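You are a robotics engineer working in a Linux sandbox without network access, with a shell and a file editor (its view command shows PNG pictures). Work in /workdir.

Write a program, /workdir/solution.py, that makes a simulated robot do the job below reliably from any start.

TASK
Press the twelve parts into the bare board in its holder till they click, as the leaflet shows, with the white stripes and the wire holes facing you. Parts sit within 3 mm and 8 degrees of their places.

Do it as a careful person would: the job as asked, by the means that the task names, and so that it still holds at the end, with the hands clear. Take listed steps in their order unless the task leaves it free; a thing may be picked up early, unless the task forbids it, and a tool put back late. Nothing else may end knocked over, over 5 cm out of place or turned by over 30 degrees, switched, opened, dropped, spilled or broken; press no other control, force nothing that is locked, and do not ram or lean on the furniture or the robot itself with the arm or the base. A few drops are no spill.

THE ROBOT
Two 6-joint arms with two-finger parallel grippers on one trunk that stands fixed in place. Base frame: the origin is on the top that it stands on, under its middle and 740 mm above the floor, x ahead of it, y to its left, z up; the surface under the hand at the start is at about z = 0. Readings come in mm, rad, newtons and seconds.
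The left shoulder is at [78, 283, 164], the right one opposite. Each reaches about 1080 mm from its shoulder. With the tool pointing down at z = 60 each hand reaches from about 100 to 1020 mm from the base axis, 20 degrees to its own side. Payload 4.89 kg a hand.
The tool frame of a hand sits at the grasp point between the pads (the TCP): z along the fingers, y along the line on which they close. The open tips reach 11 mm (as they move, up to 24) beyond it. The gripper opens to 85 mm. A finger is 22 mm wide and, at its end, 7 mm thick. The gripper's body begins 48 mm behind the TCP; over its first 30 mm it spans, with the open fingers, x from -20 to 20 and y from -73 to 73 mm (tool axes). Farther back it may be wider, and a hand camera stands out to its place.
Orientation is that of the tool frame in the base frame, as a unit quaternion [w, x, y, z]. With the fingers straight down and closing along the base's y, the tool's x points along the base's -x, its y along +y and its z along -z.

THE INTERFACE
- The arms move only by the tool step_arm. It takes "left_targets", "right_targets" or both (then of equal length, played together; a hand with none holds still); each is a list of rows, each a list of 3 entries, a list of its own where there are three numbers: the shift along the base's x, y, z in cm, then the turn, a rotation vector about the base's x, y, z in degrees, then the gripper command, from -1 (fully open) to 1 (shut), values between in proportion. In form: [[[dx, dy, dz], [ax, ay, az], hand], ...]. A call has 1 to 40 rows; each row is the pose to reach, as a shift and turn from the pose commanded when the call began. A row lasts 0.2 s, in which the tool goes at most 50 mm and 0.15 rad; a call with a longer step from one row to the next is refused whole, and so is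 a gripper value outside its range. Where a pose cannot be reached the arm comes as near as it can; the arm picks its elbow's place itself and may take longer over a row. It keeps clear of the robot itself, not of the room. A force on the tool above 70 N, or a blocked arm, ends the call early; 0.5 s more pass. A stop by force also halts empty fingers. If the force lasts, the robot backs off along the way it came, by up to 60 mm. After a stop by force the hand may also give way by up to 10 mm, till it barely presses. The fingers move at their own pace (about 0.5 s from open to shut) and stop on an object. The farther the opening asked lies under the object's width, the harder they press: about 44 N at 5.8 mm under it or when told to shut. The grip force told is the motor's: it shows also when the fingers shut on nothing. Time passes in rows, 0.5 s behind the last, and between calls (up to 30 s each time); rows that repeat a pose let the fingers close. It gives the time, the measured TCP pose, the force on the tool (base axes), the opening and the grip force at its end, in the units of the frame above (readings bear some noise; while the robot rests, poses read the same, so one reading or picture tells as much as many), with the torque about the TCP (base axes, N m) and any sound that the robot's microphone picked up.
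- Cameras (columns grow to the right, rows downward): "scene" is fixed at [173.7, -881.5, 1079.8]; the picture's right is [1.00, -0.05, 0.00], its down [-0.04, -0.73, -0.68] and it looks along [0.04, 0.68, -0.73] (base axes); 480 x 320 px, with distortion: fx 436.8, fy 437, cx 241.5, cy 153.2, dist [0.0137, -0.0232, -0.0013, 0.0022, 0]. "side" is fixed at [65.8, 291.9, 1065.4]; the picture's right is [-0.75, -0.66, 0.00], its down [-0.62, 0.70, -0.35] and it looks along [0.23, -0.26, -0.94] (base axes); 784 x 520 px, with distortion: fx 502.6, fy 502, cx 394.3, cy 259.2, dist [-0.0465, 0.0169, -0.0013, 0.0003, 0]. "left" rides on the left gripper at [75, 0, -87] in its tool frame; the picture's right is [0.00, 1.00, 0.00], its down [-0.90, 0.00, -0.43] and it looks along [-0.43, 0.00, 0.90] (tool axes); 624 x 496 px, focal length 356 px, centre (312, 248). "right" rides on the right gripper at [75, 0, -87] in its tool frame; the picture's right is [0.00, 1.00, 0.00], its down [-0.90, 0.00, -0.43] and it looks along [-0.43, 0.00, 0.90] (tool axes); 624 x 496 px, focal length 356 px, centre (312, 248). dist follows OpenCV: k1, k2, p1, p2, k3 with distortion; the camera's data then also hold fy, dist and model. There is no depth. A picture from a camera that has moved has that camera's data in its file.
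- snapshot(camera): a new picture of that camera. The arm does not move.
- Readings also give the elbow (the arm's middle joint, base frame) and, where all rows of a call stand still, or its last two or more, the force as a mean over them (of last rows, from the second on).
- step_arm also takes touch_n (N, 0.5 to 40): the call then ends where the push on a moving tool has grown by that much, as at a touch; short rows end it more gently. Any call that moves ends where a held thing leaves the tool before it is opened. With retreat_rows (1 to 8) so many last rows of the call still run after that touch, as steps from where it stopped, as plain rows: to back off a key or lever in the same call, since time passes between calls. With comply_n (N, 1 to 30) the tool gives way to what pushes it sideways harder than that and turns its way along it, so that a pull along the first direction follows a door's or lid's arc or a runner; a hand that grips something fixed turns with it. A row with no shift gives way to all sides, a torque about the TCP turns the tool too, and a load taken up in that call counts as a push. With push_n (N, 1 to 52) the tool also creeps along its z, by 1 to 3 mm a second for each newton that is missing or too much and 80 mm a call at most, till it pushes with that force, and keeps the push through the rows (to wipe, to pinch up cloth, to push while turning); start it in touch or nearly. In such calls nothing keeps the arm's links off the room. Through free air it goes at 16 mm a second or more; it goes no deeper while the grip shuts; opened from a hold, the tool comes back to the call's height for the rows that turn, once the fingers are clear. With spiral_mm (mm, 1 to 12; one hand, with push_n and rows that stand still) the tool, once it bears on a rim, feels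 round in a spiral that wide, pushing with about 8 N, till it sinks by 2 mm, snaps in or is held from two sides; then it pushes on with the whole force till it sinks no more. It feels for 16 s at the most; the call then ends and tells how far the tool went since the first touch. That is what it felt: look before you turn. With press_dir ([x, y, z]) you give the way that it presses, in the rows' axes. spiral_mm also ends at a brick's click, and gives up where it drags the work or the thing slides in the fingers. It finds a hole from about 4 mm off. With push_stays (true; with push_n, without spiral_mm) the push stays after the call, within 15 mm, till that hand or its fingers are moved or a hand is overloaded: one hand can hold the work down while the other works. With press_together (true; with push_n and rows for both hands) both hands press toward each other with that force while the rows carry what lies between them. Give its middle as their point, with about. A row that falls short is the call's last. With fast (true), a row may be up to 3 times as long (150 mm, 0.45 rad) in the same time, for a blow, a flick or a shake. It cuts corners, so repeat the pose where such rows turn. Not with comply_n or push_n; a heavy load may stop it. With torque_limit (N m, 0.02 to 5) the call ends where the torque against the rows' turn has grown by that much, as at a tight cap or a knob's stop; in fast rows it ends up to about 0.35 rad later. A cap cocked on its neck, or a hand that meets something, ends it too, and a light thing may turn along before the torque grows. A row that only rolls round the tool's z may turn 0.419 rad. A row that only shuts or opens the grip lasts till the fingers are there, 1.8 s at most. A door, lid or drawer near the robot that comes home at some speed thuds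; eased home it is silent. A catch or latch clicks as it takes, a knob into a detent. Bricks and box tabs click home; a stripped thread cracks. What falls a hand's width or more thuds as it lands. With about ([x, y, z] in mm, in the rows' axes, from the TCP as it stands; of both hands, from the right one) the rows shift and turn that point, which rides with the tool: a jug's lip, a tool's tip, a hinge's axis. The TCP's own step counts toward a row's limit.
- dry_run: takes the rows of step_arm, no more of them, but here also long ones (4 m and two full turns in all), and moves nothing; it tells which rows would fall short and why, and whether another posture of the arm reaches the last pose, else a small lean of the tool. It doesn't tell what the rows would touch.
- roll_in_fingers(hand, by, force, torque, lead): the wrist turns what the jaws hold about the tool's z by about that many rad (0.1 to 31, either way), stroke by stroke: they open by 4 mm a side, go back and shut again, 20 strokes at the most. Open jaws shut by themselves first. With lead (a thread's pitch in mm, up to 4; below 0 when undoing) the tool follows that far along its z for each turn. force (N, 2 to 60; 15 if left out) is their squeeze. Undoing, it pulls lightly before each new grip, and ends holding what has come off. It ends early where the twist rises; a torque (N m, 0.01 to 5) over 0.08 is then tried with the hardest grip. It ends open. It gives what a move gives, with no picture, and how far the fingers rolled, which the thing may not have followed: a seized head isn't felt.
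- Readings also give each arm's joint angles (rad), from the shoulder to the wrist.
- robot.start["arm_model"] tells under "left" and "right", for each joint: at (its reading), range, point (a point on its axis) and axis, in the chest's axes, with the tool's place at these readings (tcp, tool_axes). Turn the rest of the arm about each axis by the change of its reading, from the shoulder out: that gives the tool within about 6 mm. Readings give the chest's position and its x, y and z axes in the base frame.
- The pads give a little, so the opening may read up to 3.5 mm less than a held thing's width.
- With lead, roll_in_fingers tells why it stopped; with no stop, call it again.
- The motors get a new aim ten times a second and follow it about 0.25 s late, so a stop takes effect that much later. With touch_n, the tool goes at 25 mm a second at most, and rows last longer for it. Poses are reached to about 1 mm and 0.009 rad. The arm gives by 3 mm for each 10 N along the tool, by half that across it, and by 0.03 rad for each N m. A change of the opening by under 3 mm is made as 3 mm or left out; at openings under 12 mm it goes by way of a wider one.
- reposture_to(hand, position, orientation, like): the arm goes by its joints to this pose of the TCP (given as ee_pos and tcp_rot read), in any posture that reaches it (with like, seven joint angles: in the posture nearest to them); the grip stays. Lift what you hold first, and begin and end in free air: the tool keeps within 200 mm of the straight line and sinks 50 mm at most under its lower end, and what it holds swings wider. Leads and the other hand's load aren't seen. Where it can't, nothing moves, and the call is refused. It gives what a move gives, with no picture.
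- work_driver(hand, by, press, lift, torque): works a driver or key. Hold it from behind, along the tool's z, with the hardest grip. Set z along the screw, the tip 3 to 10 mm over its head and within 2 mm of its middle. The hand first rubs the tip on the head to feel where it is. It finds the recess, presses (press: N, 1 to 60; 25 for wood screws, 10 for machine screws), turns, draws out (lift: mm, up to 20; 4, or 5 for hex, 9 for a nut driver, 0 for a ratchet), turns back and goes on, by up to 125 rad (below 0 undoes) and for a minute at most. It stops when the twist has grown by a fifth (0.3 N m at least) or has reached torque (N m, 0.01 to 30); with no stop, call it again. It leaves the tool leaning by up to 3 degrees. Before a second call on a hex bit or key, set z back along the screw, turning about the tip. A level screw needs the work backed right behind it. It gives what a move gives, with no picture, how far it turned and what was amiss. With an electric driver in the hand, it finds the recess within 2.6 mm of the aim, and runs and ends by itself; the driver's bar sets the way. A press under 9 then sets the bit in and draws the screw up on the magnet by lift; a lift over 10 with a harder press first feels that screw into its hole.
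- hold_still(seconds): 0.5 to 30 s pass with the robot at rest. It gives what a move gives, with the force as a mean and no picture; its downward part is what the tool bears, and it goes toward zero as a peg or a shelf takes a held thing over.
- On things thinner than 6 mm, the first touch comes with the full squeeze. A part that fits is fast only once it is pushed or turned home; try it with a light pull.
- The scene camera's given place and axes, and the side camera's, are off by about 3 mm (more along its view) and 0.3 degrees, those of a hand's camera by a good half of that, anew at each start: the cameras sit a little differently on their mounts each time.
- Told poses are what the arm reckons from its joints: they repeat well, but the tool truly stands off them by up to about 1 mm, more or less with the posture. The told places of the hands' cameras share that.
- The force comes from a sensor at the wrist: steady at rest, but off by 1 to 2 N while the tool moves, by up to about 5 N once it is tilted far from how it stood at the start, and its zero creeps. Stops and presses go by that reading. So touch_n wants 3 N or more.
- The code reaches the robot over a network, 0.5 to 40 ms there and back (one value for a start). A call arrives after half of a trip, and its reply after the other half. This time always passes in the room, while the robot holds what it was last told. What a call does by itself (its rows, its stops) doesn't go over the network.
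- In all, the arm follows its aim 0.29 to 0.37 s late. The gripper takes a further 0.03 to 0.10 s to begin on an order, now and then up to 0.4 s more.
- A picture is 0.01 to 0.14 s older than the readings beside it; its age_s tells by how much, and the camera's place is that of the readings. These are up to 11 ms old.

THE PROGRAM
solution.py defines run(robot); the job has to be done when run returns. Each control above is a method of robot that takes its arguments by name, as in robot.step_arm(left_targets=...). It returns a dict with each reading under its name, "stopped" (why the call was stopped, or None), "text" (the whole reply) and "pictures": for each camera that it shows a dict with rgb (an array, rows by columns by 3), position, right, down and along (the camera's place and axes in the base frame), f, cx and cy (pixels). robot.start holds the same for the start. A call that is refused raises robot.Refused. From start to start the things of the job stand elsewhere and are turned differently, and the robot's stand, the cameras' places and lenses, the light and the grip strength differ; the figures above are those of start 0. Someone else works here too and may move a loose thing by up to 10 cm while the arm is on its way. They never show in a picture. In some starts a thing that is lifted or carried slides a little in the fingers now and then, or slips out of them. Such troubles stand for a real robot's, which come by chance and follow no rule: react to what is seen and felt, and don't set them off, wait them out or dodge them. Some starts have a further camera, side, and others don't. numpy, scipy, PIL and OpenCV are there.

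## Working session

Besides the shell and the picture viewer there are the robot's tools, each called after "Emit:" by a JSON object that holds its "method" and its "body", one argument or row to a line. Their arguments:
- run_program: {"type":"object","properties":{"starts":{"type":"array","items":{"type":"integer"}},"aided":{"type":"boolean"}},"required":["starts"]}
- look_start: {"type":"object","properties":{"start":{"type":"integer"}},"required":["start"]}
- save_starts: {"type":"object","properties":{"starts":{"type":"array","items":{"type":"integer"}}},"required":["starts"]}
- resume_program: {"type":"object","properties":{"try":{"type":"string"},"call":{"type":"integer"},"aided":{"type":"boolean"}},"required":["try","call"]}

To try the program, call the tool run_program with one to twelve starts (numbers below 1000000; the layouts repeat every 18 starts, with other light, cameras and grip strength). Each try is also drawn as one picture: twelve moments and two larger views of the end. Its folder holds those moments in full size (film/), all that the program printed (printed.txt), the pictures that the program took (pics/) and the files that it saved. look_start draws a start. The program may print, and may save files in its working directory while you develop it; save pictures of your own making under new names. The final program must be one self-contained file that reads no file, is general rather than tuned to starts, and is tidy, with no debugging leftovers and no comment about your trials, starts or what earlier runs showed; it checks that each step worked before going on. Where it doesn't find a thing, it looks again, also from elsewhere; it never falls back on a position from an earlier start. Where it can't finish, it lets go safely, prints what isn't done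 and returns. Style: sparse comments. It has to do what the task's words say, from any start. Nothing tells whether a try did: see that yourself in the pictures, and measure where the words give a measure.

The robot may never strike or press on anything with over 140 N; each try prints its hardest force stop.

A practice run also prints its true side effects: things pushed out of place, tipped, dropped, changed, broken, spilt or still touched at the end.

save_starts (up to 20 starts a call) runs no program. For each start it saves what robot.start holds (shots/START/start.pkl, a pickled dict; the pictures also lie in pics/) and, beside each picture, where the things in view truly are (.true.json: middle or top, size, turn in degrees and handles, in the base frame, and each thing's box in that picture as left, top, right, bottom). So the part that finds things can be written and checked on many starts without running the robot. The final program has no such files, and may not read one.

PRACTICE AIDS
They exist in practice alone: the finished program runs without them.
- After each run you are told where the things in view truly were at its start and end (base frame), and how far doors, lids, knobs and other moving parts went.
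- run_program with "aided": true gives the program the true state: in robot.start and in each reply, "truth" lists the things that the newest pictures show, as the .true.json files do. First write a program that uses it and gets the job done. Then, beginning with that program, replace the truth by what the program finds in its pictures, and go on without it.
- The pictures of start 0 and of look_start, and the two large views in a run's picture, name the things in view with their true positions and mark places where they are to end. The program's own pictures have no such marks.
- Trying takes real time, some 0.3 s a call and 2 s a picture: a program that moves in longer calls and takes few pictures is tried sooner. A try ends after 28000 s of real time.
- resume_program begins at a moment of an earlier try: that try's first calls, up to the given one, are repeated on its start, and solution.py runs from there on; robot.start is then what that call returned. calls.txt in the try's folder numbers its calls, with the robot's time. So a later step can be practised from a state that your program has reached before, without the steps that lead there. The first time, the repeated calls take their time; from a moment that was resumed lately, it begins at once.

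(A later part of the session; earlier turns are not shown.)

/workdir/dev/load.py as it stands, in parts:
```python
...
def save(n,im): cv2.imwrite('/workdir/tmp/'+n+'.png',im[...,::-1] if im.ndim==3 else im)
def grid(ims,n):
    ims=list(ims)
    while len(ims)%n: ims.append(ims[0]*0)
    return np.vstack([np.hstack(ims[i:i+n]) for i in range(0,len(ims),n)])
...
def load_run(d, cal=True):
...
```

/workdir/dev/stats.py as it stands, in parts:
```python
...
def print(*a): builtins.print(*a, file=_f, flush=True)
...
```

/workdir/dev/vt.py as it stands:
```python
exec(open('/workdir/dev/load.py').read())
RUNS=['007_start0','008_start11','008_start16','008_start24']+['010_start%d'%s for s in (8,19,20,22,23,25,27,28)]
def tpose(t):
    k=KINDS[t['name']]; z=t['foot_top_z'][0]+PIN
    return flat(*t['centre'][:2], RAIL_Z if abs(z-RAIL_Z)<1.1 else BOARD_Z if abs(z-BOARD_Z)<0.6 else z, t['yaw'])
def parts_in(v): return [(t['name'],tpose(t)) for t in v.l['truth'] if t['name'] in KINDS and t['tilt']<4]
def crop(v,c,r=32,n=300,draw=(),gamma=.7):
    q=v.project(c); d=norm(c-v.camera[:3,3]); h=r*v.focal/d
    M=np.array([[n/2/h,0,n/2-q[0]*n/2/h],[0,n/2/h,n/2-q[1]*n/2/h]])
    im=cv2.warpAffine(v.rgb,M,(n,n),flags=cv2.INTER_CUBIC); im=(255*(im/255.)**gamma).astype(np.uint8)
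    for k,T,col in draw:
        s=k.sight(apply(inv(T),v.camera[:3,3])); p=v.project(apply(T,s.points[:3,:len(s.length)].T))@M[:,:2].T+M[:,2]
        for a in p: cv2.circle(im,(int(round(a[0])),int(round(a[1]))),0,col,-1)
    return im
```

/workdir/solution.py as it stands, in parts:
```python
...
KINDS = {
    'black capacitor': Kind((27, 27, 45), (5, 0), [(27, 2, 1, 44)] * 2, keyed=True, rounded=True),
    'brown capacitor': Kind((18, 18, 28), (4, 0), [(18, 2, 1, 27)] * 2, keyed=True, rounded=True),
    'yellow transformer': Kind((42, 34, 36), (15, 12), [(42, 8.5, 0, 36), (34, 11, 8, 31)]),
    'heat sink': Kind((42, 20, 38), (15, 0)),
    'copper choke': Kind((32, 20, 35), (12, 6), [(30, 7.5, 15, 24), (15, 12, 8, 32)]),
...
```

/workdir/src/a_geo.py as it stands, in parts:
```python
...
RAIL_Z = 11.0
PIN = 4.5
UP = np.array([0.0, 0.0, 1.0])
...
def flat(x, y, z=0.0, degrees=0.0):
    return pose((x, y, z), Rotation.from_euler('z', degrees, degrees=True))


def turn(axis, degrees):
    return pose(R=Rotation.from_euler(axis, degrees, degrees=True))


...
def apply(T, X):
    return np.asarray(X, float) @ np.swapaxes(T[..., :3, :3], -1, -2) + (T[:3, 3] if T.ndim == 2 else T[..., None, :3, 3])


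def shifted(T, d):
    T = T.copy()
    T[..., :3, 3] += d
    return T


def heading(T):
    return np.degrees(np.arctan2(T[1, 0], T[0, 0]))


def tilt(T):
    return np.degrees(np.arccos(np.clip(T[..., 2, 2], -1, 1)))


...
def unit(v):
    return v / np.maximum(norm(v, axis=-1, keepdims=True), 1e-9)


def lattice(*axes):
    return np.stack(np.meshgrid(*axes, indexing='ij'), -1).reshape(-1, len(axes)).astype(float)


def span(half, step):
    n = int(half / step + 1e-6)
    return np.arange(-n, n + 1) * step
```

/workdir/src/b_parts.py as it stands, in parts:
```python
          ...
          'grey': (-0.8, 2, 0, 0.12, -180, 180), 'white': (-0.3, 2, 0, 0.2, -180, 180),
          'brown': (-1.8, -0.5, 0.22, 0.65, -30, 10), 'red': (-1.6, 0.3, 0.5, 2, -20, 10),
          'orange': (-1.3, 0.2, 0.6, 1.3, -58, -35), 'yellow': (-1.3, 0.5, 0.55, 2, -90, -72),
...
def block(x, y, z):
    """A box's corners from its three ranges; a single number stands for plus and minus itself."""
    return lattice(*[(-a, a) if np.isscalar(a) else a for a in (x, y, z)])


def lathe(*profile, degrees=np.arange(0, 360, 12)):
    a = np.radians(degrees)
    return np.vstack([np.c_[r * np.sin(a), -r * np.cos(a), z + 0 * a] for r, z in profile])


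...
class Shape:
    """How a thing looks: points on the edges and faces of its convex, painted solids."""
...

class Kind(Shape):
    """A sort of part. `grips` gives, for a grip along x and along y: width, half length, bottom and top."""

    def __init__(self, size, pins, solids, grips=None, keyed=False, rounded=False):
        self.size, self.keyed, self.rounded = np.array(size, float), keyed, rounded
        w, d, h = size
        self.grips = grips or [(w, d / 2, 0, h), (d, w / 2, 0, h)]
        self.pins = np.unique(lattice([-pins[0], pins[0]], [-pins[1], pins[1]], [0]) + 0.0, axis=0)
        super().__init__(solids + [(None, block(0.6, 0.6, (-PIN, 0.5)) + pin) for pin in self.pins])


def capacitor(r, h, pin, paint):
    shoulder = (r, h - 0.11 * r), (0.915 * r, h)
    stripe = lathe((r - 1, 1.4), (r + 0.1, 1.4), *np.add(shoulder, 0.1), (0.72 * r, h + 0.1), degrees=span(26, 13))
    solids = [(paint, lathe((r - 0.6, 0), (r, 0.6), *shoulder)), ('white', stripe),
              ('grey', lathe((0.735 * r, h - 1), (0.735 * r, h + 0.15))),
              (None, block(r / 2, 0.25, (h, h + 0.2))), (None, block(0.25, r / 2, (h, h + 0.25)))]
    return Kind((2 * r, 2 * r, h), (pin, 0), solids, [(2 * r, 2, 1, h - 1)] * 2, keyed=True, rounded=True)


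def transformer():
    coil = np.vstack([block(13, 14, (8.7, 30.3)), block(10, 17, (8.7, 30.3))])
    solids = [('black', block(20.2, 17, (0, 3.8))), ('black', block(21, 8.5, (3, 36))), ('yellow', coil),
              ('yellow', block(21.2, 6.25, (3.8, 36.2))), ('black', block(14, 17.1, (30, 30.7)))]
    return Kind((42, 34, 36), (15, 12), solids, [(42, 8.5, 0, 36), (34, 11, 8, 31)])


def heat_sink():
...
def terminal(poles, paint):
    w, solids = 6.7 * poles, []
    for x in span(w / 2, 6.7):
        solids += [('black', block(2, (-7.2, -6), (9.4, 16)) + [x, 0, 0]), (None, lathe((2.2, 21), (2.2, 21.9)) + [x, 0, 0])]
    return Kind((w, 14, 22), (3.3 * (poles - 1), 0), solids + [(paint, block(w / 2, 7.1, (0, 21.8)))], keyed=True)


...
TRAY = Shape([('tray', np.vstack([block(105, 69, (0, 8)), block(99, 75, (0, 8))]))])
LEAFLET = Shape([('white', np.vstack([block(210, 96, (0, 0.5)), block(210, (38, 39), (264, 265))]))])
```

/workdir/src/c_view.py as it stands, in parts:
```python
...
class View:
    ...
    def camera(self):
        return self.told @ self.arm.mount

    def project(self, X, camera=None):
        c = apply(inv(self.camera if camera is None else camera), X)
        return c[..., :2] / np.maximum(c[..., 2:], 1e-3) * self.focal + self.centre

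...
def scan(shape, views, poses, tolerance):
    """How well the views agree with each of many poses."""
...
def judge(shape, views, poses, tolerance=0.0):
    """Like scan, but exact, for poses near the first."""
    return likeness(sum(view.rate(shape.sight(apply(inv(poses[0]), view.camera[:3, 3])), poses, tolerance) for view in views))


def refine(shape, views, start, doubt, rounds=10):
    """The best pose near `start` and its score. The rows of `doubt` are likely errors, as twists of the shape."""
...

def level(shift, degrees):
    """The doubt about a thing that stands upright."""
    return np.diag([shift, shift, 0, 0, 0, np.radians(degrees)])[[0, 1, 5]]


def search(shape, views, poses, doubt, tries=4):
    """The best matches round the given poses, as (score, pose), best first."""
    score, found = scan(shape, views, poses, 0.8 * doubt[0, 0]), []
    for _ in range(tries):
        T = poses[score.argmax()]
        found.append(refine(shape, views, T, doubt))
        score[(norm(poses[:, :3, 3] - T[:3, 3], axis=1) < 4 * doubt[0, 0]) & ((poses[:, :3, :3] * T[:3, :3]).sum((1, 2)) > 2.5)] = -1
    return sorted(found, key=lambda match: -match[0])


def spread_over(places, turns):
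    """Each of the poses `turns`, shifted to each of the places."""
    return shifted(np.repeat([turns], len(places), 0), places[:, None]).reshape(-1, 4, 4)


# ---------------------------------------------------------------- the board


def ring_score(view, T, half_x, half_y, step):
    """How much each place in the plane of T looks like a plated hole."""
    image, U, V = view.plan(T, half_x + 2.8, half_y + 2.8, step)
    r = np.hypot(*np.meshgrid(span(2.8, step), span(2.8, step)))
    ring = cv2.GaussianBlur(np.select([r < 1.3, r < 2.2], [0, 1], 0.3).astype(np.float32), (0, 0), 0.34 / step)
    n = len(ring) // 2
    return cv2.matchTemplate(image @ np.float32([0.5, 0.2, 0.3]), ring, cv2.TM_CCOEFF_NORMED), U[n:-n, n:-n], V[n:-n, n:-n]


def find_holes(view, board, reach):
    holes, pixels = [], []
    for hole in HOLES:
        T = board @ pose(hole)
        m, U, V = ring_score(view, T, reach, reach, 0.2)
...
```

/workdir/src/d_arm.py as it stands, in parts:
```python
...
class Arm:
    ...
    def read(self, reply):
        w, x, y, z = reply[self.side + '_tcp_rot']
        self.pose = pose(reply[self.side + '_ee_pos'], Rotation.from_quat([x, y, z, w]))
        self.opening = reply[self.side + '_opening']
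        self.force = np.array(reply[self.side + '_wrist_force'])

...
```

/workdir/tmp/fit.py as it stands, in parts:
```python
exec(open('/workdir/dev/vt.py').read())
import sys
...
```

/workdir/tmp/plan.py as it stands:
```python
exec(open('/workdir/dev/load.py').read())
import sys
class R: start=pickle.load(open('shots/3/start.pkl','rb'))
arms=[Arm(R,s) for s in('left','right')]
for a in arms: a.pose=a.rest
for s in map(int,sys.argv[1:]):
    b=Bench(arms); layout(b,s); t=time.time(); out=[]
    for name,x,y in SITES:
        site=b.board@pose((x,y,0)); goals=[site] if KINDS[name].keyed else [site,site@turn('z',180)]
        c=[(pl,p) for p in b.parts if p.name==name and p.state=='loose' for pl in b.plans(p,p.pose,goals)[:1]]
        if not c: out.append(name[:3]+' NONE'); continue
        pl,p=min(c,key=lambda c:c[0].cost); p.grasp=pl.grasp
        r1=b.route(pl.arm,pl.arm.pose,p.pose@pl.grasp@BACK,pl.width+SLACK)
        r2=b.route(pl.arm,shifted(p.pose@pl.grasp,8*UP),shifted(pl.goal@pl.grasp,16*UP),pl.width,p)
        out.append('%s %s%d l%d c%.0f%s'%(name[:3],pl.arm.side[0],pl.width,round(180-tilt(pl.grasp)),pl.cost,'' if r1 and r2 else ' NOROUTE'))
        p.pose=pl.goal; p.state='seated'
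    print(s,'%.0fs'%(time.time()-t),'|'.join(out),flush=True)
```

View /workdir/tmp/a.png

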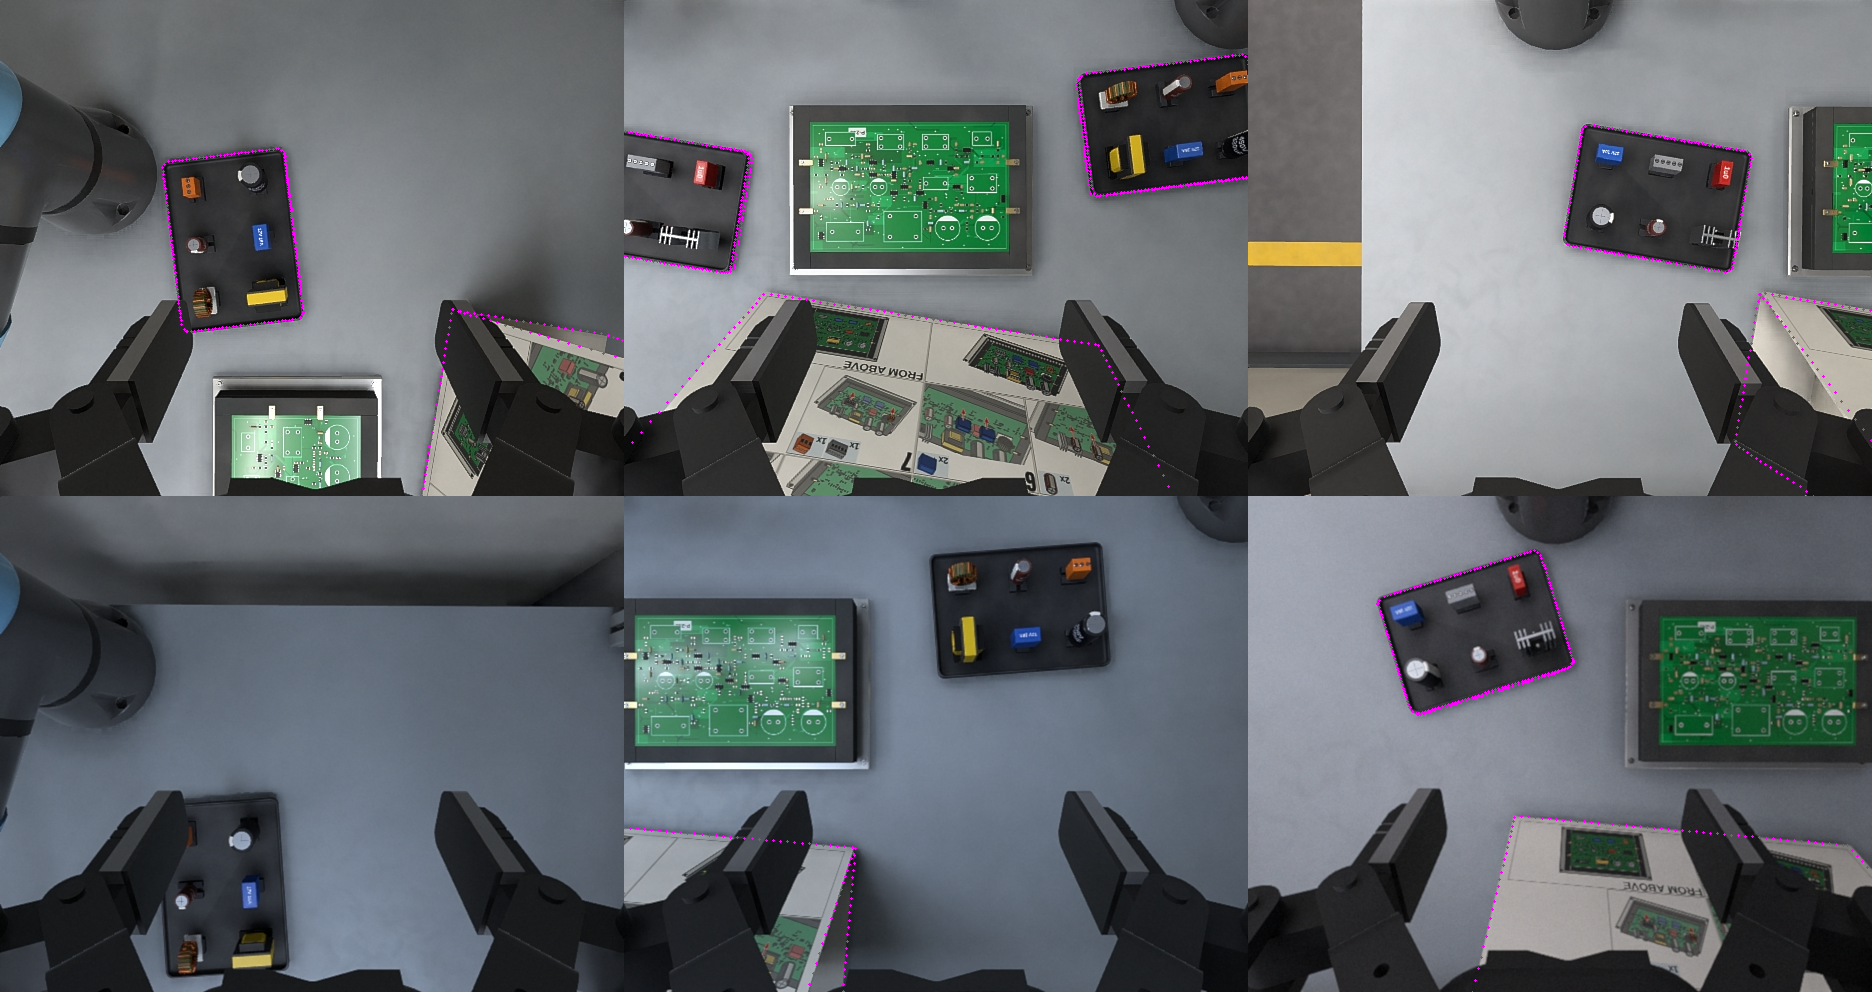

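```bash
cd /workdir; cat > tmp/t.py <<'E'
exec(open('/workdir/dev/vt.py').read())
import sys
cv2.setNumThreads(1)
res=[]
for r in RUNS[int(sys.argv[1])::2]:
    V=load_run(r); O=[v for v in V if v.tag=='tray']; t0=time.time()
    th=[t for v in V[:20] if v.tag in('over','tray') for t in v.l['truth']]
    trays={t['name']:flat(*t['centre'][:2],0,t['yaw']) for t in th if 'tray' in t['name']}
    for W in (O[:3],O[3:6]):
        c=W[0].camera; aim=c[:3,3]+c[:3,2]*250; tray=min(trays.values(),key=lambda T:norm(T[:3,3]-aim))
        true=[(t['name'],tpose(t)) for t in th if t['name'] in KINDS]
        for name,k in KINDS.items():
            P=spread_over(apply(tray,lattice(span(92,4),span(62,4),[RAIL_Z])),[turn('z',a) for a in range(0,360 if k.keyed else 180,15)])
            for s,T in search(k,W,P,level(2.5,8),3):
                n,G=min(true,key=lambda t:norm(t[1][:3,3]-T[:3,3])); a=(heading(T)-heading(G)+180)%360-180
                if not k.keyed: a=(a+90)%180-90
                res.append((r,name,n,s,norm(G[:3,3]-T[:3,3]),a,id(W[0])))
    print(r,'%.0fs'%(time.time()-t0),flush=True)
pickle.dump(res,open('tmp/res%s.pkl'%sys.argv[1],'wb'))
E
cat > tmp/t2.py <<'E'
import pickle,numpy as np
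R=pickle.load(open('tmp/res0.pkl','rb'))+pickle.load(open('tmp/res1.pkl','rb'))
for name in sorted({r[1] for r in R}):
    G={}
    for r in R:
        if r[1]==name: G.setdefault((r[0],r[6]),[]).append(r)
    good=[];bad=[];near=[];marg=[]
    for g in G.values():
        t=[r for r in g if r[2]==name and r[4]<3 and abs(r[5])<8]; f=[r for r in g if r not in t and (r[2]!=name or r[4]>12)]; w=[r for r in g if r not in t and r not in f]
        if t: good.append(max(t,key=lambda r:r[3]))
        if f: bad.append(max(f,key=lambda r:r[3]))
        if w: marg.append(round(max([r[3] for r in t]+[0])-max(r[3] for r in w),3))
    b=max(bad,key=lambda r:r[3])
    print('%-22s n=%d true %.2f..%.2f d<%.1f a<%.1f | false max %.2f (%s) med %.2f| margin to wrong pose'%(name,len(good),min(r[3] for r in good),max(r[3] for r in good),max(r[4] for r in good),max(abs(r[5]) for r in good),b[3],b[2][:6],np.median([r[3] for r in bad])),[float(m) for m in sorted(marg)[:5]])
E
export OMP_NUM_THREADS=1 OPENBLAS_NUM_THREADS=1; (python3 tmp/t.py 0 & python3 tmp/t.py 1; wait) 2>&1 | tail -4; python3 tmp/t2.py
```

```text
010_start23 7s
010_start25 7s
010_start27 7s
010_start28 7sTraceback (most recent call last):
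  File "/workdir/tmp/t2.py", line 13, in <module>
    b=max(bad,key=lambda r:r[3])
ValueError: max() iterable argument is empty
```

```bash
cd /workdir; sed -i 's/    b=max(bad,key=lambda r:r\[3\])/    bad=bad or [(0,0,"none",0)]; b=max(bad,key=lambda r:r[3])/' tmp/t2.py; python3 tmp/t2.py
```

```text
black capacitor        n=24 true 0.45..0.53 d<2.1 a<7.0 | false max 0.00 (none) med 0.00| margin to wrong pose [0.041, 0.042, 0.05, 0.053, 0.054]
blue relay             n=24 true 0.62..0.74 d<1.7 a<1.0 | false max 0.26 (red fi) med 0.20| margin to wrong pose [0.181, 0.181, 0.244, 0.248, 0.249]
brown capacitor        n=24 true 0.46..0.53 d<1.7 a<3.6 | false max 0.00 (none) med 0.00| margin to wrong pose [0.012, 0.022, 0.038, 0.045, 0.046]
copper choke           n=12 true 0.49..0.55 d<1.9 a<1.0 | false max 0.27 (orange) med 0.19| margin to wrong pose [0.127, 0.167, 0.184, 0.201, 0.204]
grey terminal block    n=12 true 0.61..0.69 d<1.2 a<0.6 | false max 0.44 (grey t) med 0.30| margin to wrong pose [0.018, 0.025, 0.044, 0.054, 0.055]
heat sink              n=12 true 0.42..0.49 d<1.3 a<0.6 | false max 0.36 (heat s) med 0.29| margin to wrong pose [0.185]
orange terminal block  n=12 true 0.59..0.67 d<1.2 a<1.1 | false max 0.25 (grey t) med 0.20| margin to wrong pose [0.022, 0.022, 0.023, 0.026, 0.026]
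red film capacitor     n=12 true 0.63..0.70 d<1.0 a<1.0 | false max 0.26 (blue r) med 0.22| margin to wrong pose [0.174]
yellow transformer     n=12 true 0.48..0.54 d<2.0 a<1.5 | false max 0.20 (yellow) med 0.16| margin to wrong pose [0.112, 0.193]
```

```bash
cd /workdir; python3 - <<'E'
s=open('src/b_parts.py').read()
a=s.index('class Kind'); b=s.index('def transformer')
s=s[:a]+'''class Kind(Shape):
    """A sort of part.

    `grips` gives, for a grip along x and along y: width, half length, bottom and top. `marks` are the light
    and the dark points, each with its normal, that tell the front of a part that has one.
    """

    def __init__(self, size, pins, solids, grips=None, marks=None, rounded=False):
        self.size, self.marks, self.rounded = np.array(size, float), marks, rounded
        w, d, h = size
        self.grips = grips or [(w, d / 2, 0, h), (d, w / 2, 0, h)]
        self.pins = np.unique(lattice([-pins[0], pins[0]], [-pins[1], pins[1]], [0]) + 0.0, axis=0)
        super().__init__(solids + [(None, block(0.6, 0.6, (-PIN, 0.5)) + pin) for pin in self.pins])


def capacitor(r, h, pin, paint):
    shoulder = (r, h - 0.11 * r), (0.915 * r, h)
    stripe = lathe((r - 1, 1.4), (r + 0.1, 1.4), *np.add(shoulder, 0.1), (0.72 * r, h + 0.1), degrees=span(26, 13))
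    solids = [(paint, lathe((r - 0.6, 0), (r, 0.6), *shoulder)), ('white', stripe),
              ('grey', lathe((0.735 * r, h - 1), (0.735 * r, h + 0.15))),
              (None, block(r / 2, 0.25, (h, h + 0.2))), (None, block(0.25, r / 2, (h, h + 0.25)))]
    marks = [np.c_[lathe((r, 0.2 * h), (r, 0.5 * h), (r, 0.8 * h), (0.86 * r, h), degrees=way),
                   lathe((1, 0), (1, 0), (1, 0), (0, 1), degrees=way)] for way in ([-14, -4, 4, 14], [-38, -44, 44, 38])]
    return Kind((2 * r, 2 * r, h), (pin, 0), solids, [(2 * r, 2, 1, h - 1)] * 2, np.array(marks), rounded=True)


'''+s[b:]
s=s.replace("    return Kind((w, 14, 22), (3.3 * (poles - 1), 0), solids + [(paint, block(w / 2, 7.1, (0, 21.8)))], keyed=True)",
"""    marks = [lattice(span(w / 2, 6.7), [-7.1], heights, [0], [-1], [0]) for heights in ((4.5, 6), (12, 13.5))]
    return Kind((w, 14, 22), (3.3 * (poles - 1), 0), solids + [(paint, block(w / 2, 7.1, (0, 21.8)))], marks=np.array(marks))""")
s=s.replace("LEAFLET = Shape([('white'","LEAFLET = Shape([('paper'").replace("          'brown': (","          'paper': (-0.5, 2, 0.19, 0.3, -90, -35), 'brown': (")
open('src/b_parts.py','w').write(s)
s=open('src/c_view.py').read()
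a=s.index('def search'); b=s.index('def spread_over')
s=s[:a]+'''def search(shape, views, poses, doubt, tries=4):
    """The best matches round the given poses, as (score, pose), best first."""
    step = norm(doubt[0])
    score, found = scan(shape, views, poses, 0.8 * step), []
    while len(found) < tries and score.max() > -1:
        T = poses[score.argmax()]
        found.append(refine(shape, views, T, doubt))
        off = apply(poses, shape.middle[None])[:, 0] - apply(T, shape.middle)
        score[(norm(off, axis=1) < 4 * step) & ((poses[:, :3, :3] * T[:3, :3]).sum((1, 2)) > 2.5)] = -1
    return sorted(found, key=lambda match: -match[0])


def facing(kind, views, T):
    """T turned to where the views show the stripe or the wire holes, and how plainly they do."""
    turns = np.arange(0, 360, 6 if kind.rounded else 180)
    poses = T @ np.array([turn('z', a) for a in turns])
    marks = kind.marks.reshape(-1, 6)
    X, normals = apply(poses, marks[:, :3]), marks[:, 3:] @ poses[:, :3, :3].transpose(0, 2, 1)
    vote = np.zeros(len(turns))
    for view in views:
        u, v = np.float32(view.project(X)).transpose(2, 0, 1)
        ray = view.camera[:3, 3] - X
        weight = np.maximum((unit(ray) * normals).sum(2) - 0.15, 0) * cv2.remap(view.clear, u, v, cv2.INTER_LINEAR)
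        light, dark = np.split(cv2.remap(view.levels, u, v, cv2.INTER_LINEAR).mean(2), 2, 1)
        weight = np.minimum(*np.split(weight * 250 / norm(ray, axis=2), 2, 1))
        vote += (weight * (np.clip((light - dark) / 0.35, -0.5, 1) - 0.45)).mean(1)
    best = vote.argmax()
    return poses[best], vote[best] - vote[abs((turns - turns[best] + 180) % 360 - 180) > 45].max()


'''+s[b:]
open('src/c_view.py','w').write(s)
E
sed -i 's/KINDS\[name\].keyed/KINDS[name].marks is not None/' tmp/plan.py
cat > tmp/t.py <<'E'
exec(open('/workdir/dev/vt.py').read())
import sys
cv2.setNumThreads(1)
res=[]; rng=np.random.default_rng(1)
def dy(T,G): return (heading(T)-heading(G)+180)%360-180
for r in RUNS[int(sys.argv[1])::2]:
    V=load_run(r); O=[v for v in V if v.tag=='tray']
    th=[t for v in V[:20] if v.tag in('over','tray') for t in v.l['truth']]
    for W in (O[:3],O[3:6]):
        c=W[0].camera; aim=c[:3,3]+c[:3,2]*250
        for n,G in {(t['name'],t['centre'][1]//20):(t['name'],tpose(t)) for t in th if t['name'] in KINDS and norm(t['centre'][:2]-aim[:2])<125}.values():
            k=KINDS[n]
            if k.marks is None: continue
            s,T=refine(k,W,G,level(1.5,3)); T2,m=facing(k,W,T); res.append((r,'tray',n,s,T[:3,3]-G[:3,3],dy(T,G),0,dy(T2,G),m))
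    for v in V:
        if v.tag not in('pre','hover','after'): continue
        n=v.l['name']; k=KINDS[n]; G=v.l['guess']
        t=[t for t in v.l['truth'] if t['name']==n and t['tilt']<10 and norm(t['centre'][:2]-G[:2,3])<10]
        if not t: continue
        t=t[0]; Tt=flat(*t['centre'][:2],t['foot_top_z'][0]+PIN,t['yaw'])
        if v.tag=='pre': s,T=refine(k,[v],G@flat(*rng.normal(size=2)*1.2,0,rng.normal()*3),level(2,4))
        if v.tag=='after': s,T=refine(k,[v],G,level(1.5,4))
        if v.tag=='hover':
            g=(inv(G)@v.tool)[:3,:3].T; z=np.zeros(3); up=G[2,:3]
            D=np.array([[*g[0]*1.5,*z],[*g[1]*.7,*z],[*up*2.5,*z],[*z,*g[1]*.03],[*z,*UP*(.12 if k.rounded else .01)]])
            s,T=search(k,[v],np.array([shifted(G,-d*UP) for d in range(0,13,2)]),D,2)[0]
        T2,m=facing(k,[v],T) if k.marks is not None else (T,0)
        res.append((r,v.tag,n,s,T[:3,3]-Tt[:3,3],dy(T,Tt),tilt(T)-t['tilt'],dy(T2,Tt),m))
pickle.dump(res,open('tmp/res%s.pkl'%sys.argv[1],'wb'))
E
cat > tmp/t2.py <<'E'
import pickle,numpy as np
np.set_printoptions(precision=2, suppress=True, linewidth=170)
R=pickle.load(open('tmp/res0.pkl','rb'))+pickle.load(open('tmp/res1.pkl','rb'))
for tag in('tray','pre','hover','after'):
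  for name in sorted({r[2] for r in R}):
    g=[r for r in R if r[1]==tag and r[2]==name]
    if not g: continue
    s=np.array([r[3] for r in g]); d=np.array([r[4] for r in g]); a=np.array([r[5] for r in g]); f=np.array([r[7] for r in g]); m=np.array([r[8] for r in g]); ok=abs(f)<20
    print('%-5s %-6s n=%d s %.2f %.2f xy %.1f/%.1f z %.1f/%.1f yaw %.1f tilt %.1f'%(tag,name[:6],len(g),s.min(),np.median(s),np.median(np.hypot(*d.T[:2])),np.hypot(*d.T[:2]).max(),np.median(d[:,2]),abs(d[:,2]).max(),abs(a).max(),max(abs(r[6]) for r in g)),*(('face',np.sort(m[ok])[:3],'med %.2f'%np.median(m),'wrong',m[~ok]) if m.any() else ()))
E
export OMP_NUM_THREADS=1 OPENBLAS_NUM_THREADS=1; (python3 tmp/t.py 0 & python3 tmp/t.py 1; wait) 2>&1 | tail -4; python3 tmp/t2.py
```

```text
tray  black  n=24 s 0.46 0.50 xy 0.8/2.1 z 0.0/0.0 yaw 2.9 tilt 0.0 face [0.43 0.44 0.45] med 0.53 wrong []
tray  brown  n=24 s 0.46 0.49 xy 0.7/1.6 z 0.0/0.0 yaw 1.3 tilt 0.0 face [0.53 0.53 0.54] med 0.58 wrong []
tray  grey t n=12 s 0.61 0.63 xy 0.5/1.2 z 0.0/0.0 yaw 0.5 tilt 0.0 face [0.14 0.17 0.18] med 0.24 wrong []
tray  orange n=12 s 0.59 0.64 xy 0.8/1.2 z 0.0/0.0 yaw 1.1 tilt 0.0 face [0.1  0.16 0.18] med 0.21 wrong []
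pre   black  n=23 s 0.50 0.59 xy 0.9/1.5 z -0.5/0.5 yaw 6.6 tilt 0.0 face [0.14 0.15 0.15] med 0.20 wrong []
pre   blue r n=24 s 0.52 0.74 xy 1.0/1.5 z -0.5/0.5 yaw 1.6 tilt 0.0
pre   brown  n=24 s 0.49 0.58 xy 0.8/1.5 z -0.5/0.5 yaw 5.1 tilt 0.0 face [0.07 0.07 0.09] med 0.26 wrong []
pre   copper n=13 s 0.50 0.55 xy 1.0/2.2 z -0.5/0.5 yaw 0.8 tilt 0.0
pre   grey t n=12 s 0.58 0.64 xy 0.9/1.9 z -0.5/0.5 yaw 0.8 tilt 0.0 face [0. 0. 0.] med 0.00 wrong []
pre   heat s n=12 s 0.52 0.64 xy 0.8/1.6 z -0.5/0.5 yaw 0.5 tilt 0.0
pre   orange n=12 s 0.60 0.72 xy 1.2/1.4 z -0.5/0.5 yaw 1.0 tilt 0.0 face [0. 0. 0.] med 0.04 wrong []
pre   red fi n=12 s 0.67 0.70 xy 0.7/1.2 z -0.5/0.5 yaw 0.8 tilt 0.0
pre   yellow n=12 s 0.63 0.65 xy 1.1/1.6 z -0.5/0.5 yaw 0.6 tilt 0.0
hover black  n=23 s 0.50 0.58 xy 1.2/4.2 z 0.3/1.3 yaw 2.5 tilt 2.2 face [0.08 0.08 0.1 ] med 0.15 wrong [0.02 0.01 0.01 0.01]
hover blue r n=24 s 0.54 0.65 xy 2.2/4.0 z -2.3/7.6 yaw 0.9 tilt 3.1
hover brown  n=24 s 0.38 0.43 xy 2.1/5.1 z -1.5/5.2 yaw 7.5 tilt 2.3 face [0.02 0.02 0.05] med 0.18 wrong [0.19 0.16 0.18 0.11]
hover copper n=11 s 0.40 0.51 xy 1.6/3.6 z -0.7/13.9 yaw 0.4 tilt 2.2
hover grey t n=12 s 0.50 0.55 xy 1.5/3.1 z -1.0/4.2 yaw 1.1 tilt 4.1 face [0. 0. 0.] med 0.00 wrong []
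hover heat s n=12 s 0.31 0.65 xy 1.2/2.3 z 0.5/1.3 yaw 0.8 tilt 1.4
hover orange n=11 s 0.51 0.60 xy 2.1/3.9 z -3.3/9.3 yaw 1.2 tilt 3.4 face [0. 0. 0.] med 0.07 wrong []
hover red fi n=12 s 0.48 0.61 xy 1.5/3.7 z -1.4/11.2 yaw 0.9 tilt 4.0
hover yellow n=12 s 0.53 0.55 xy 1.5/2.8 z -0.9/1.3 yaw 0.3 tilt 1.5
after black  n=23 s 0.42 0.52 xy 1.0/1.8 z -0.5/1.5 yaw 4.2 tilt 0.0 face [0.07 0.15 0.16] med 0.22 wrong []
after blue r n=24 s 0.59 0.68 xy 0.9/1.8 z -0.5/1.5 yaw 1.6 tilt 0.0
after brown  n=24 s 0.40 0.47 xy 0.7/1.6 z -0.5/0.5 yaw 4.1 tilt 0.0 face [0.1  0.13 0.16] med 0.26 wrong []
after copper n=11 s 0.47 0.49 xy 1.3/1.9 z -0.5/0.5 yaw 2.7 tilt 0.0
after grey t n=12 s 0.53 0.57 xy 0.8/1.9 z -0.5/1.5 yaw 1.5 tilt 0.0 face [0. 0. 0.] med 0.00 wrong []
after heat s n=12 s 0.46 0.61 xy 0.7/1.5 z -0.5/0.5 yaw 1.0 tilt 0.0
after orange n=11 s 0.59 0.64 xy 1.0/1.9 z -0.5/0.5 yaw 1.1 tilt 0.0 face [0. 0. 0.] med 0.00 wrong []
after red fi n=12 s 0.55 0.63 xy 0.8/1.8 z -0.5/0.5 yaw 1.2 tilt 0.0
after yellow n=12 s 0.49 0.52 xy 0.9/1.4 z -0.5/1.5 yaw 0.7 tilt 0.0
```

```bash
cd /workdir; python3 - <<'E'
s=open('src/c_view.py').read()
a=s.index('def level(')
s=s[:a]+'''def settle(kind, views, start, doubt):
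    """Like refine, but a round part may also have turned farther about its axis."""
    tries = [(*refine(kind, views, start @ turn('z', a), doubt), a) for a in ((0, -6, 6, -12, 12) if kind.rounded else (0,))]
    return max(tries, key=lambda match: match[0] - 0.0012 * abs(match[2]))[:2]


'''+s[a:]
open('src/c_view.py','w').write(s)
s=open('tmp/t.py').read()
s=s.replace("s,T=refine(k,[v],G@flat","s,T=settle(k,[v],G@flat").replace("if v.tag=='after': s,T=refine(k,[v],G,level(1.5,4))","if v.tag=='after': continue")
a=s.index("            D=np"); b=s.index("        T2,m=facing(k,[v]")
s=s[:a]+"""            D=np.array([[*up*2.5,*z],[*g[0]*.4,*z],[*g[1]*.4,*z],[*z,*UP*(.05 if k.rounded else .005)]])
            P=np.array([shifted(G,-d*UP) for d in range(0,13,2)]); s,T=settle(k,[v],P[(judge(k,[v],P,1.0)-.004*np.arange(7)).argmax()],D)
"""+s[b:]
open('tmp/t.py','w').write(s)
E
export OMP_NUM_THREADS=1 OPENBLAS_NUM_THREADS=1; (python3 tmp/t.py 0 & python3 tmp/t.py 1; wait) 2>&1 | tail -4; python3 tmp/t2.py | grep -v "^tray" | cut -c1-75; python3 - <<'E'
import pickle,numpy as np
np.set_printoptions(precision=1, suppress=True, linewidth=170)
R=pickle.load(open('/workdir/tmp/res0.pkl','rb'))+pickle.load(open('/workdir/tmp/res1.pkl','rb'))
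for r in R:
    if r[1] in('hover','pre') and (abs(r[5])>3 or abs(r[4][2])>3 or r[3]<.4): print(r[:3],'%.2f'%r[3],r[4],'%.1f'%r[5])
E
```

```text
pre   black  n=23 s 0.50 0.59 xy 0.9/1.5 z -0.5/0.5 yaw 8.2 tilt 0.0 face [
pre   blue r n=24 s 0.52 0.74 xy 1.0/1.5 z -0.5/0.5 yaw 1.6 tilt 0.0
pre   brown  n=24 s 0.49 0.58 xy 0.8/1.5 z -0.5/0.5 yaw 5.1 tilt 0.0 face [
pre   copper n=13 s 0.50 0.55 xy 1.0/2.2 z -0.5/0.5 yaw 0.8 tilt 0.0
pre   grey t n=12 s 0.58 0.64 xy 0.9/1.9 z -0.5/0.5 yaw 0.8 tilt 0.0 face [
pre   heat s n=12 s 0.52 0.64 xy 0.8/1.6 z -0.5/0.5 yaw 0.5 tilt 0.0
pre   orange n=12 s 0.60 0.72 xy 1.2/1.4 z -0.5/0.5 yaw 1.0 tilt 0.0 face [
pre   red fi n=12 s 0.67 0.70 xy 0.7/1.2 z -0.5/0.5 yaw 0.8 tilt 0.0
pre   yellow n=12 s 0.63 0.65 xy 1.1/1.6 z -0.5/0.5 yaw 0.6 tilt 0.0
hover black  n=23 s 0.49 0.57 xy 0.9/2.2 z 0.4/1.4 yaw 1.4 tilt 0.5 face [0
hover blue r n=24 s 0.44 0.57 xy 0.7/2.3 z -0.9/6.7 yaw 1.4 tilt 0.9
hover brown  n=24 s 0.37 0.42 xy 0.8/1.6 z 0.5/1.2 yaw 6.3 tilt 0.9 face [0
hover copper n=11 s 0.37 0.49 xy 0.9/1.9 z -0.1/1.7 yaw 0.3 tilt 0.4
hover grey t n=12 s 0.47 0.50 xy 0.8/2.0 z 0.2/3.8 yaw 0.9 tilt 0.8 face [0
hover heat s n=12 s 0.30 0.64 xy 0.9/1.4 z 0.8/1.4 yaw 0.8 tilt 0.8
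hover orange n=11 s 0.48 0.53 xy 1.0/2.1 z -0.4/3.4 yaw 1.2 tilt 0.6 face [
hover red fi n=12 s 0.44 0.57 xy 0.9/1.6 z -0.2/1.7 yaw 0.6 tilt 0.8
hover yellow n=12 s 0.51 0.52 xy 1.1/1.8 z -0.2/1.3 yaw 0.3 tilt 1.8
('007_start0', 'hover', 'brown capacitor') 0.45 [-1.1 -0.2  1. ] 3.8
('008_start16', 'pre', 'brown capacitor') 0.53 [ 0.7  0.9 -0.5] 3.4
('008_start16', 'hover', 'brown capacitor') 0.42 [0.9 0.2 0.7] 4.7
('010_start8', 'pre', 'black capacitor') 0.56 [ 1.1 -0.7 -0.5] -8.2
('010_start20', 'pre', 'brown capacitor') 0.54 [-0.5 -0.9 -0.5] 5.1
('010_start23', 'hover', 'copper choke') 0.39 [-0.  -1.3 -1.4] -0.1
('010_start23', 'hover', 'blue relay') 0.65 [ 0.5 -0.2 -6.7] 0.4
('010_start27', 'hover', 'copper choke') 0.37 [0.  0.7 1.7] -0.1
('008_start11', 'hover', 'heat sink') 0.30 [ 0.1 -0.1 -0.6] -0.3
('008_start11', 'hover', 'brown capacitor') 0.42 [-0.1 -0.1  1.1] -3.6
('008_start11', 'hover', 'brown capacitor') 0.38 [ 0.5 -1.1 -0.9] -1.1
('008_start11', 'hover', 'grey terminal block') 0.53 [-0.7  0.4 -3.8] 0.2
('008_start24', 'hover', 'brown capacitor') 0.38 [0.5 0.1 1.1] 1.5
('008_start24', 'pre', 'brown capacitor') 0.49 [ 0.4 -0.3 -0.5] -4.1
('008_start24', 'hover', 'orange terminal block') 0.56 [ 1.9 -0.9 -3.4] 1.2
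('010_start19', 'pre', 'black capacitor') 0.61 [ 0.4 -0.2 -0.5] -3.0
('010_start19', 'pre', 'black capacitor') 0.50 [-1.2  0.1 -0.5] 6.6
('010_start19', 'pre', 'brown capacitor') 0.55 [ 0.4 -0.  -0.5] -4.5
('010_start19', 'hover', 'brown capacitor') 0.39 [-0.2 -0.9  1.2] 0.1
('010_start19', 'pre', 'brown capacitor') 0.57 [-0.2 -0.3 -0.5] -3.0
('010_start19', 'hover', 'brown capacitor') 0.37 [ 0.2 -0.6  1. ] -6.3
('010_start19', 'hover', 'grey terminal block') 0.50 [-0.3  0.4 -3.6] -0.0
('010_start22', 'hover', 'brown capacitor') 0.40 [-0.5 -0.5  0.5] 0.2
('010_start22', 'hover', 'blue relay') 0.59 [ 0.5 -0.  -3.1] 0.4
('010_start28', 'hover', 'copper choke') 0.38 [-0.7 -0.1  1.3] -0.1
('010_start28', 'hover', 'brown capacitor') 0.39 [-0.  -0.8  0. ] -0.1
```

```bash
cd /workdir; cat > tmp/t3.py <<'E'
exec(open('/workdir/dev/vt.py').read())
ims=[]
for r,tag,n in [('010_start8','pre','black'),('010_start19','pre','black'),('010_start20','pre','brown'),('010_start19','hover','brown'),('008_start16','hover','brown'),('010_start23','hover','blue')]:
    for v in load_run(r):
        if v.tag==tag and v.l['name'].startswith(n):
            k=KINDS[v.l['name']]; G=v.l['guess']; s,T=refine(k,[v],G,np.diag([1,1,.5,0,0,.005])[[0,1,2,5]])
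            y=np.array([judge(k,[v],(T@turn('z',a))[None])[0] for a in range(-10,11,2)])
            print(r,tag,n,'%.2f'%s,np.round((y-y.max())*1000).astype(int))
            ims.append(crop(v,apply(T,k.middle),k.radius*.95,310,[(k,T,(255,0,255))]))
save('a',grid(ims,6))
E
python3 tmp/t3.py
```

```text
010_start8 pre black 0.61 [-26 -23 -23 -18  -9   0 -10 -20 -22 -25 -35]
010_start8 pre black 0.55 [ -5  -3 -19 -13 -12  -8 -10 -10   0  -5 -14]
010_start19 pre black 0.59 [-71 -59 -45 -18   0  -7 -28 -41 -46 -55 -60]
010_start19 pre black 0.47 [-56 -52 -43 -29 -12   0  -8 -18 -38 -59 -73]
010_start20 pre brown 0.61 [-38 -39 -23 -15  -5   0  -8 -24 -37 -45 -48]
010_start20 pre brown 0.52 [-42 -37 -29 -20  -7   0  -7 -20 -32 -46 -54]
010_start19 hover brown 0.40 [-15  -8  -7  -3   0  -2  -7 -12 -16 -18 -19]
010_start19 hover brown 0.36 [ -5   0  -4  -4  -6  -6  -4  -6 -12 -15 -22]
008_start16 hover brown 0.42 [-36 -36 -38 -26 -13   0  -1 -21 -36 -41 -42]
008_start16 hover brown 0.42 [-40 -41 -31 -16  -4   0 -19 -41 -51 -46 -39]
010_start23 hover blue 0.58 [-233 -212 -174 -107  -34    0  -51 -126 -174 -210 -236]
010_start23 hover blue 0.66 [-242 -199 -130  -57  -16    0  -49  -96 -158 -205 -226]
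```

View /workdir/tmp/a.png

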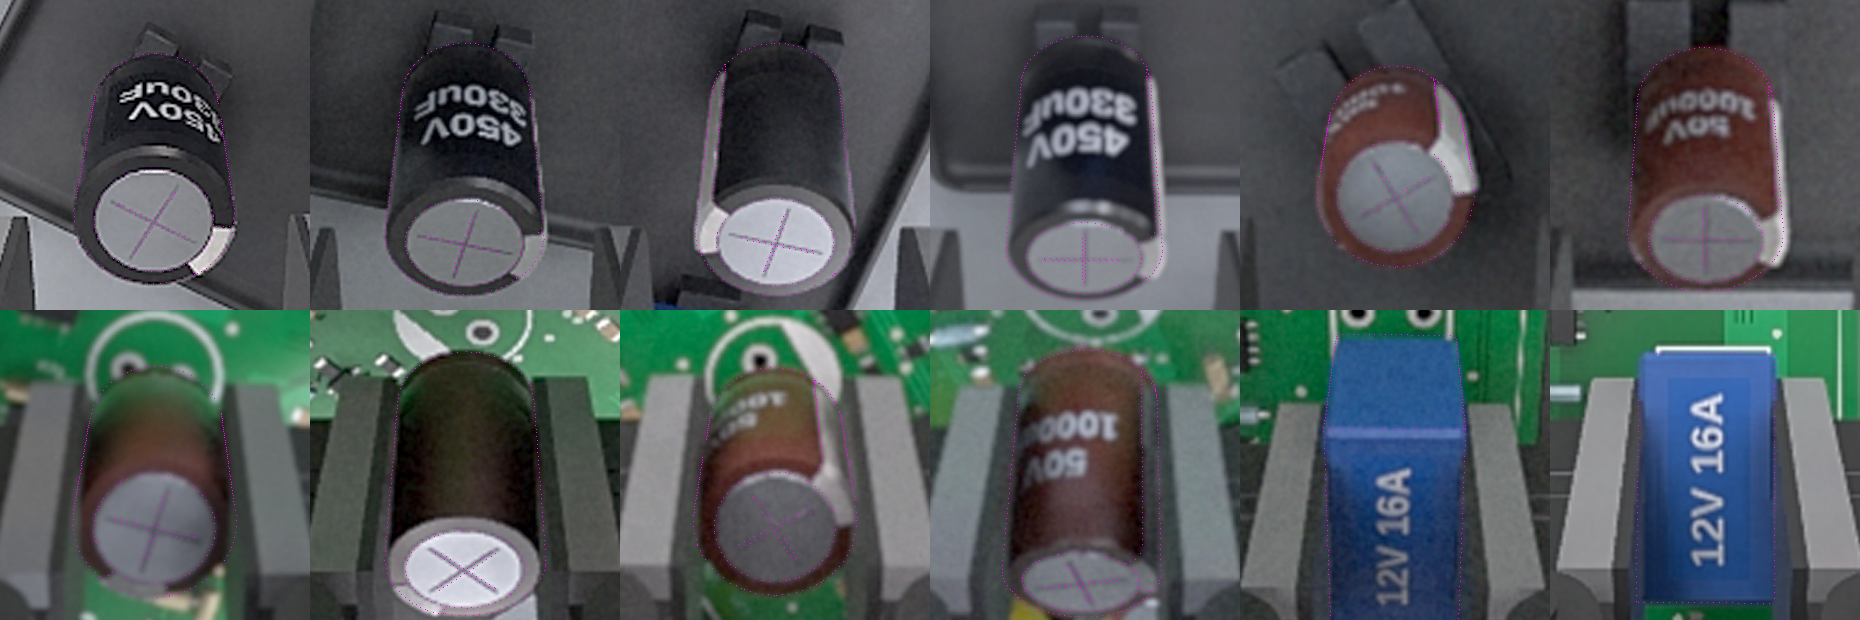

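```bash
cd /workdir; python3 - <<'E'
s=open('src/b_parts.py').read()
a=s.index('class Kind'); b=s.index('def transformer')
s=s[:a]+'''class Kind(Shape):
    """A sort of part.

    `grips` gives, for a grip along x and along y: width, half length, bottom and top. `front` holds pairs of a light
    and a dark point, with their normals, that tell the part's front. `lines` holds closer pairs, for round parts.
    """

    def __init__(self, size, pins, solids, grips=None, front=None, lines=None):
        self.size, self.front, self.lines, self.rounded = np.array(size, float), front, lines, lines is not None
        w, d, h = size
        self.grips = grips or [(w, d / 2, 0, h), (d, w / 2, 0, h)]
        self.pins = np.unique(lattice([-pins[0], pins[0]], [-pins[1], pins[1]], [0]) + 0.0, axis=0)
        super().__init__(solids + [(None, block(0.6, 0.6, (-PIN, 0.5)) + pin) for pin in self.pins])


def capacitor(r, h, pin, paint):
    shoulder = (r, h - 0.11 * r), (0.915 * r, h)
    stripe = lathe((r - 1, 1.4), (r + 0.1, 1.4), *np.add(shoulder, 0.1), (0.72 * r, h + 0.1), degrees=span(26, 13))
    solids = [(paint, lathe((r - 0.6, 0), (r, 0.6), *shoulder)), ('white', stripe),
              ('grey', lathe((0.735 * r, h - 1), (0.735 * r, h + 0.15))),
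              (None, block(r / 2, 0.45, (h, h + 0.2))), (None, block(0.45, r / 2, (h, h + 0.25)))]

    def sleeve(*degrees):
        return np.c_[lathe((r, 0.2 * h), (r, 0.5 * h), (r, 0.8 * h), (0.81 * r, h), (0.89 * r, h), degrees=degrees),
                     lathe((1, 0), (1, 0), (1, 0), (0, 1), (0, 1), degrees=degrees)]

    def cross(aside):
        arm = lattice(np.linspace(0.25, 0.5, 3) * r, [-aside, aside], [h])
        return np.c_[np.vstack([apply(turn('z', a), arm) for a in range(0, 360, 90)]), np.tile(UP, (24, 1))]

    return Kind((2 * r, 2 * r, h), (pin, 0), solids, [(2 * r, 2, 1, h - 1)] * 2,
                np.vstack([sleeve(-14, -4, 4, 14), sleeve(-38, -44, 44, 38)]),
                np.vstack([sleeve(-23, 23), cross(0.9), sleeve(-29, 29), cross(0)]))


'''+s[b:]
s=s.replace("    marks = [lattice","    front = [lattice").replace("marks=np.array(marks))","front=np.vstack(front))")
open('src/b_parts.py','w').write(s)
s=open('src/c_view.py').read()
a=s.index('def settle'); b=s.index('def level(')
s=s[:a]+s[b:]
a=s.index('def facing'); b=s.index('def spread_over')
s=s[:a]+'''def contrasts(pairs, views, poses):
    """For each pose and pair of points: how much lighter the first one looks, and how well both are seen."""
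    X, normals = apply(poses, pairs[:, :3]), pairs[:, 3:] @ poses[:, :3, :3].transpose(0, 2, 1)
    contrast, weight = [], []
    for view in views:
        u, v = np.float32(view.project(X)).transpose(2, 0, 1)
        ray = view.camera[:3, 3] - X
        seen = np.maximum((unit(ray) * normals).sum(2) - 0.15, 0) * cv2.remap(view.clear, u, v, cv2.INTER_LINEAR)
        contrast.append(np.subtract(*np.split(cv2.remap(view.levels, u, v, cv2.INTER_CUBIC).mean(2), 2, 1)))
        weight.append(np.minimum(*np.split(seen * 250 / norm(ray, axis=2), 2, 1)))
    return np.hstack(contrast), np.hstack(weight) * 2 / len(pairs)


def facing(kind, views, T):
    """T turned to where the views show the stripe or the wire holes, and how plainly they do."""
    turns = np.arange(0, 360, 6 if kind.rounded else 180)
    poses = T @ np.array([turn('z', a) for a in turns])
    contrast, weight = contrasts(kind.front, views, poses)
    vote = (weight * (np.clip(contrast / 0.35, -0.5, 1) - 0.45)).sum(1)
    best = vote.argmax()
    return poses[best], vote[best] - vote[abs((turns - turns[best] + 180) % 360 - 180) > 45].max()


def settle(kind, views, start, doubt):
    """Like refine; a round part is then turned by the edges of its stripe and the cross on its top."""
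    score, T = refine(kind, views, start, doubt)
    if kind.rounded:
        turns = span(18, 1)
        poses = T @ np.array([turn('z', a) for a in turns])
        contrast, weight = contrasts(kind.lines, views, poses)
        T = poses[(np.tanh(contrast / 0.3) @ weight.mean(0) - 0.0002 * turns ** 2).argmax()]
    return score, T


'''+s[b:]
open('src/c_view.py','w').write(s)
s=open('tmp/t.py').read()
s=s.replace("k.marks","k.front").replace("s,T=refine(k,W,G,level(1.5,3))","s,T=settle(k,W,G@turn('z',rng.normal()*5),level(1.5,3))").replace("(.05 if k.rounded else .005)",".01")
open('tmp/t.py','w').write(s)
E
sed -i 's/\.marks is/.front is/' tmp/plan.py
export OMP_NUM_THREADS=1 OPENBLAS_NUM_THREADS=1; (python3 tmp/t.py 0 & python3 tmp/t.py 1; wait) 2>&1 | tail -4; python3 tmp/t2.py | grep -E "black|brown" | cut -c1-125; python3 - <<'E'
import pickle,numpy as np
np.set_printoptions(precision=1, suppress=True, linewidth=170)
R=pickle.load(open('/workdir/tmp/res0.pkl','rb'))+pickle.load(open('/workdir/tmp/res1.pkl','rb'))
for r in R:
    if r[1] in('hover','pre') and (abs(r[5])>2.5): print(r[:3],'%.2f'%r[3],r[4],'%.1f'%r[5])
E
```

```text
tray  black  n=24 s 0.46 0.50 xy 0.9/2.1 z 0.0/0.0 yaw 1.0 tilt 0.0 face [0.59 0.6  0.65] med 0.75 wrong []
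tray  brown  n=24 s 0.46 0.49 xy 0.7/1.6 z 0.0/0.0 yaw 2.1 tilt 0.0 face [0.75 0.78 0.8 ] med 0.85 wrong []
pre   black  n=23 s 0.48 0.60 xy 0.8/1.5 z -0.5/0.5 yaw 1.0 tilt 0.0 face [0.18 0.24 0.25] med 0.33 wrong []
pre   brown  n=24 s 0.49 0.59 xy 0.7/1.5 z -0.5/0.5 yaw 4.9 tilt 0.0 face [0.1  0.14 0.15] med 0.37 wrong []
hover black  n=23 s 0.49 0.57 xy 0.9/2.3 z 0.5/1.2 yaw 1.4 tilt 0.5 face [0.   0.11 0.13] med 0.26 wrong [0.01 0.05 0.04]
hover brown  n=24 s 0.36 0.41 xy 0.8/1.5 z 0.5/1.4 yaw 2.1 tilt 0.9 face [0.08 0.11 0.12] med 0.23 wrong [0.11 0.04 0.14 0.  
('007_start0', 'pre', 'brown capacitor') 0.53 [-1.5 -0.  -0.5] -4.9
```

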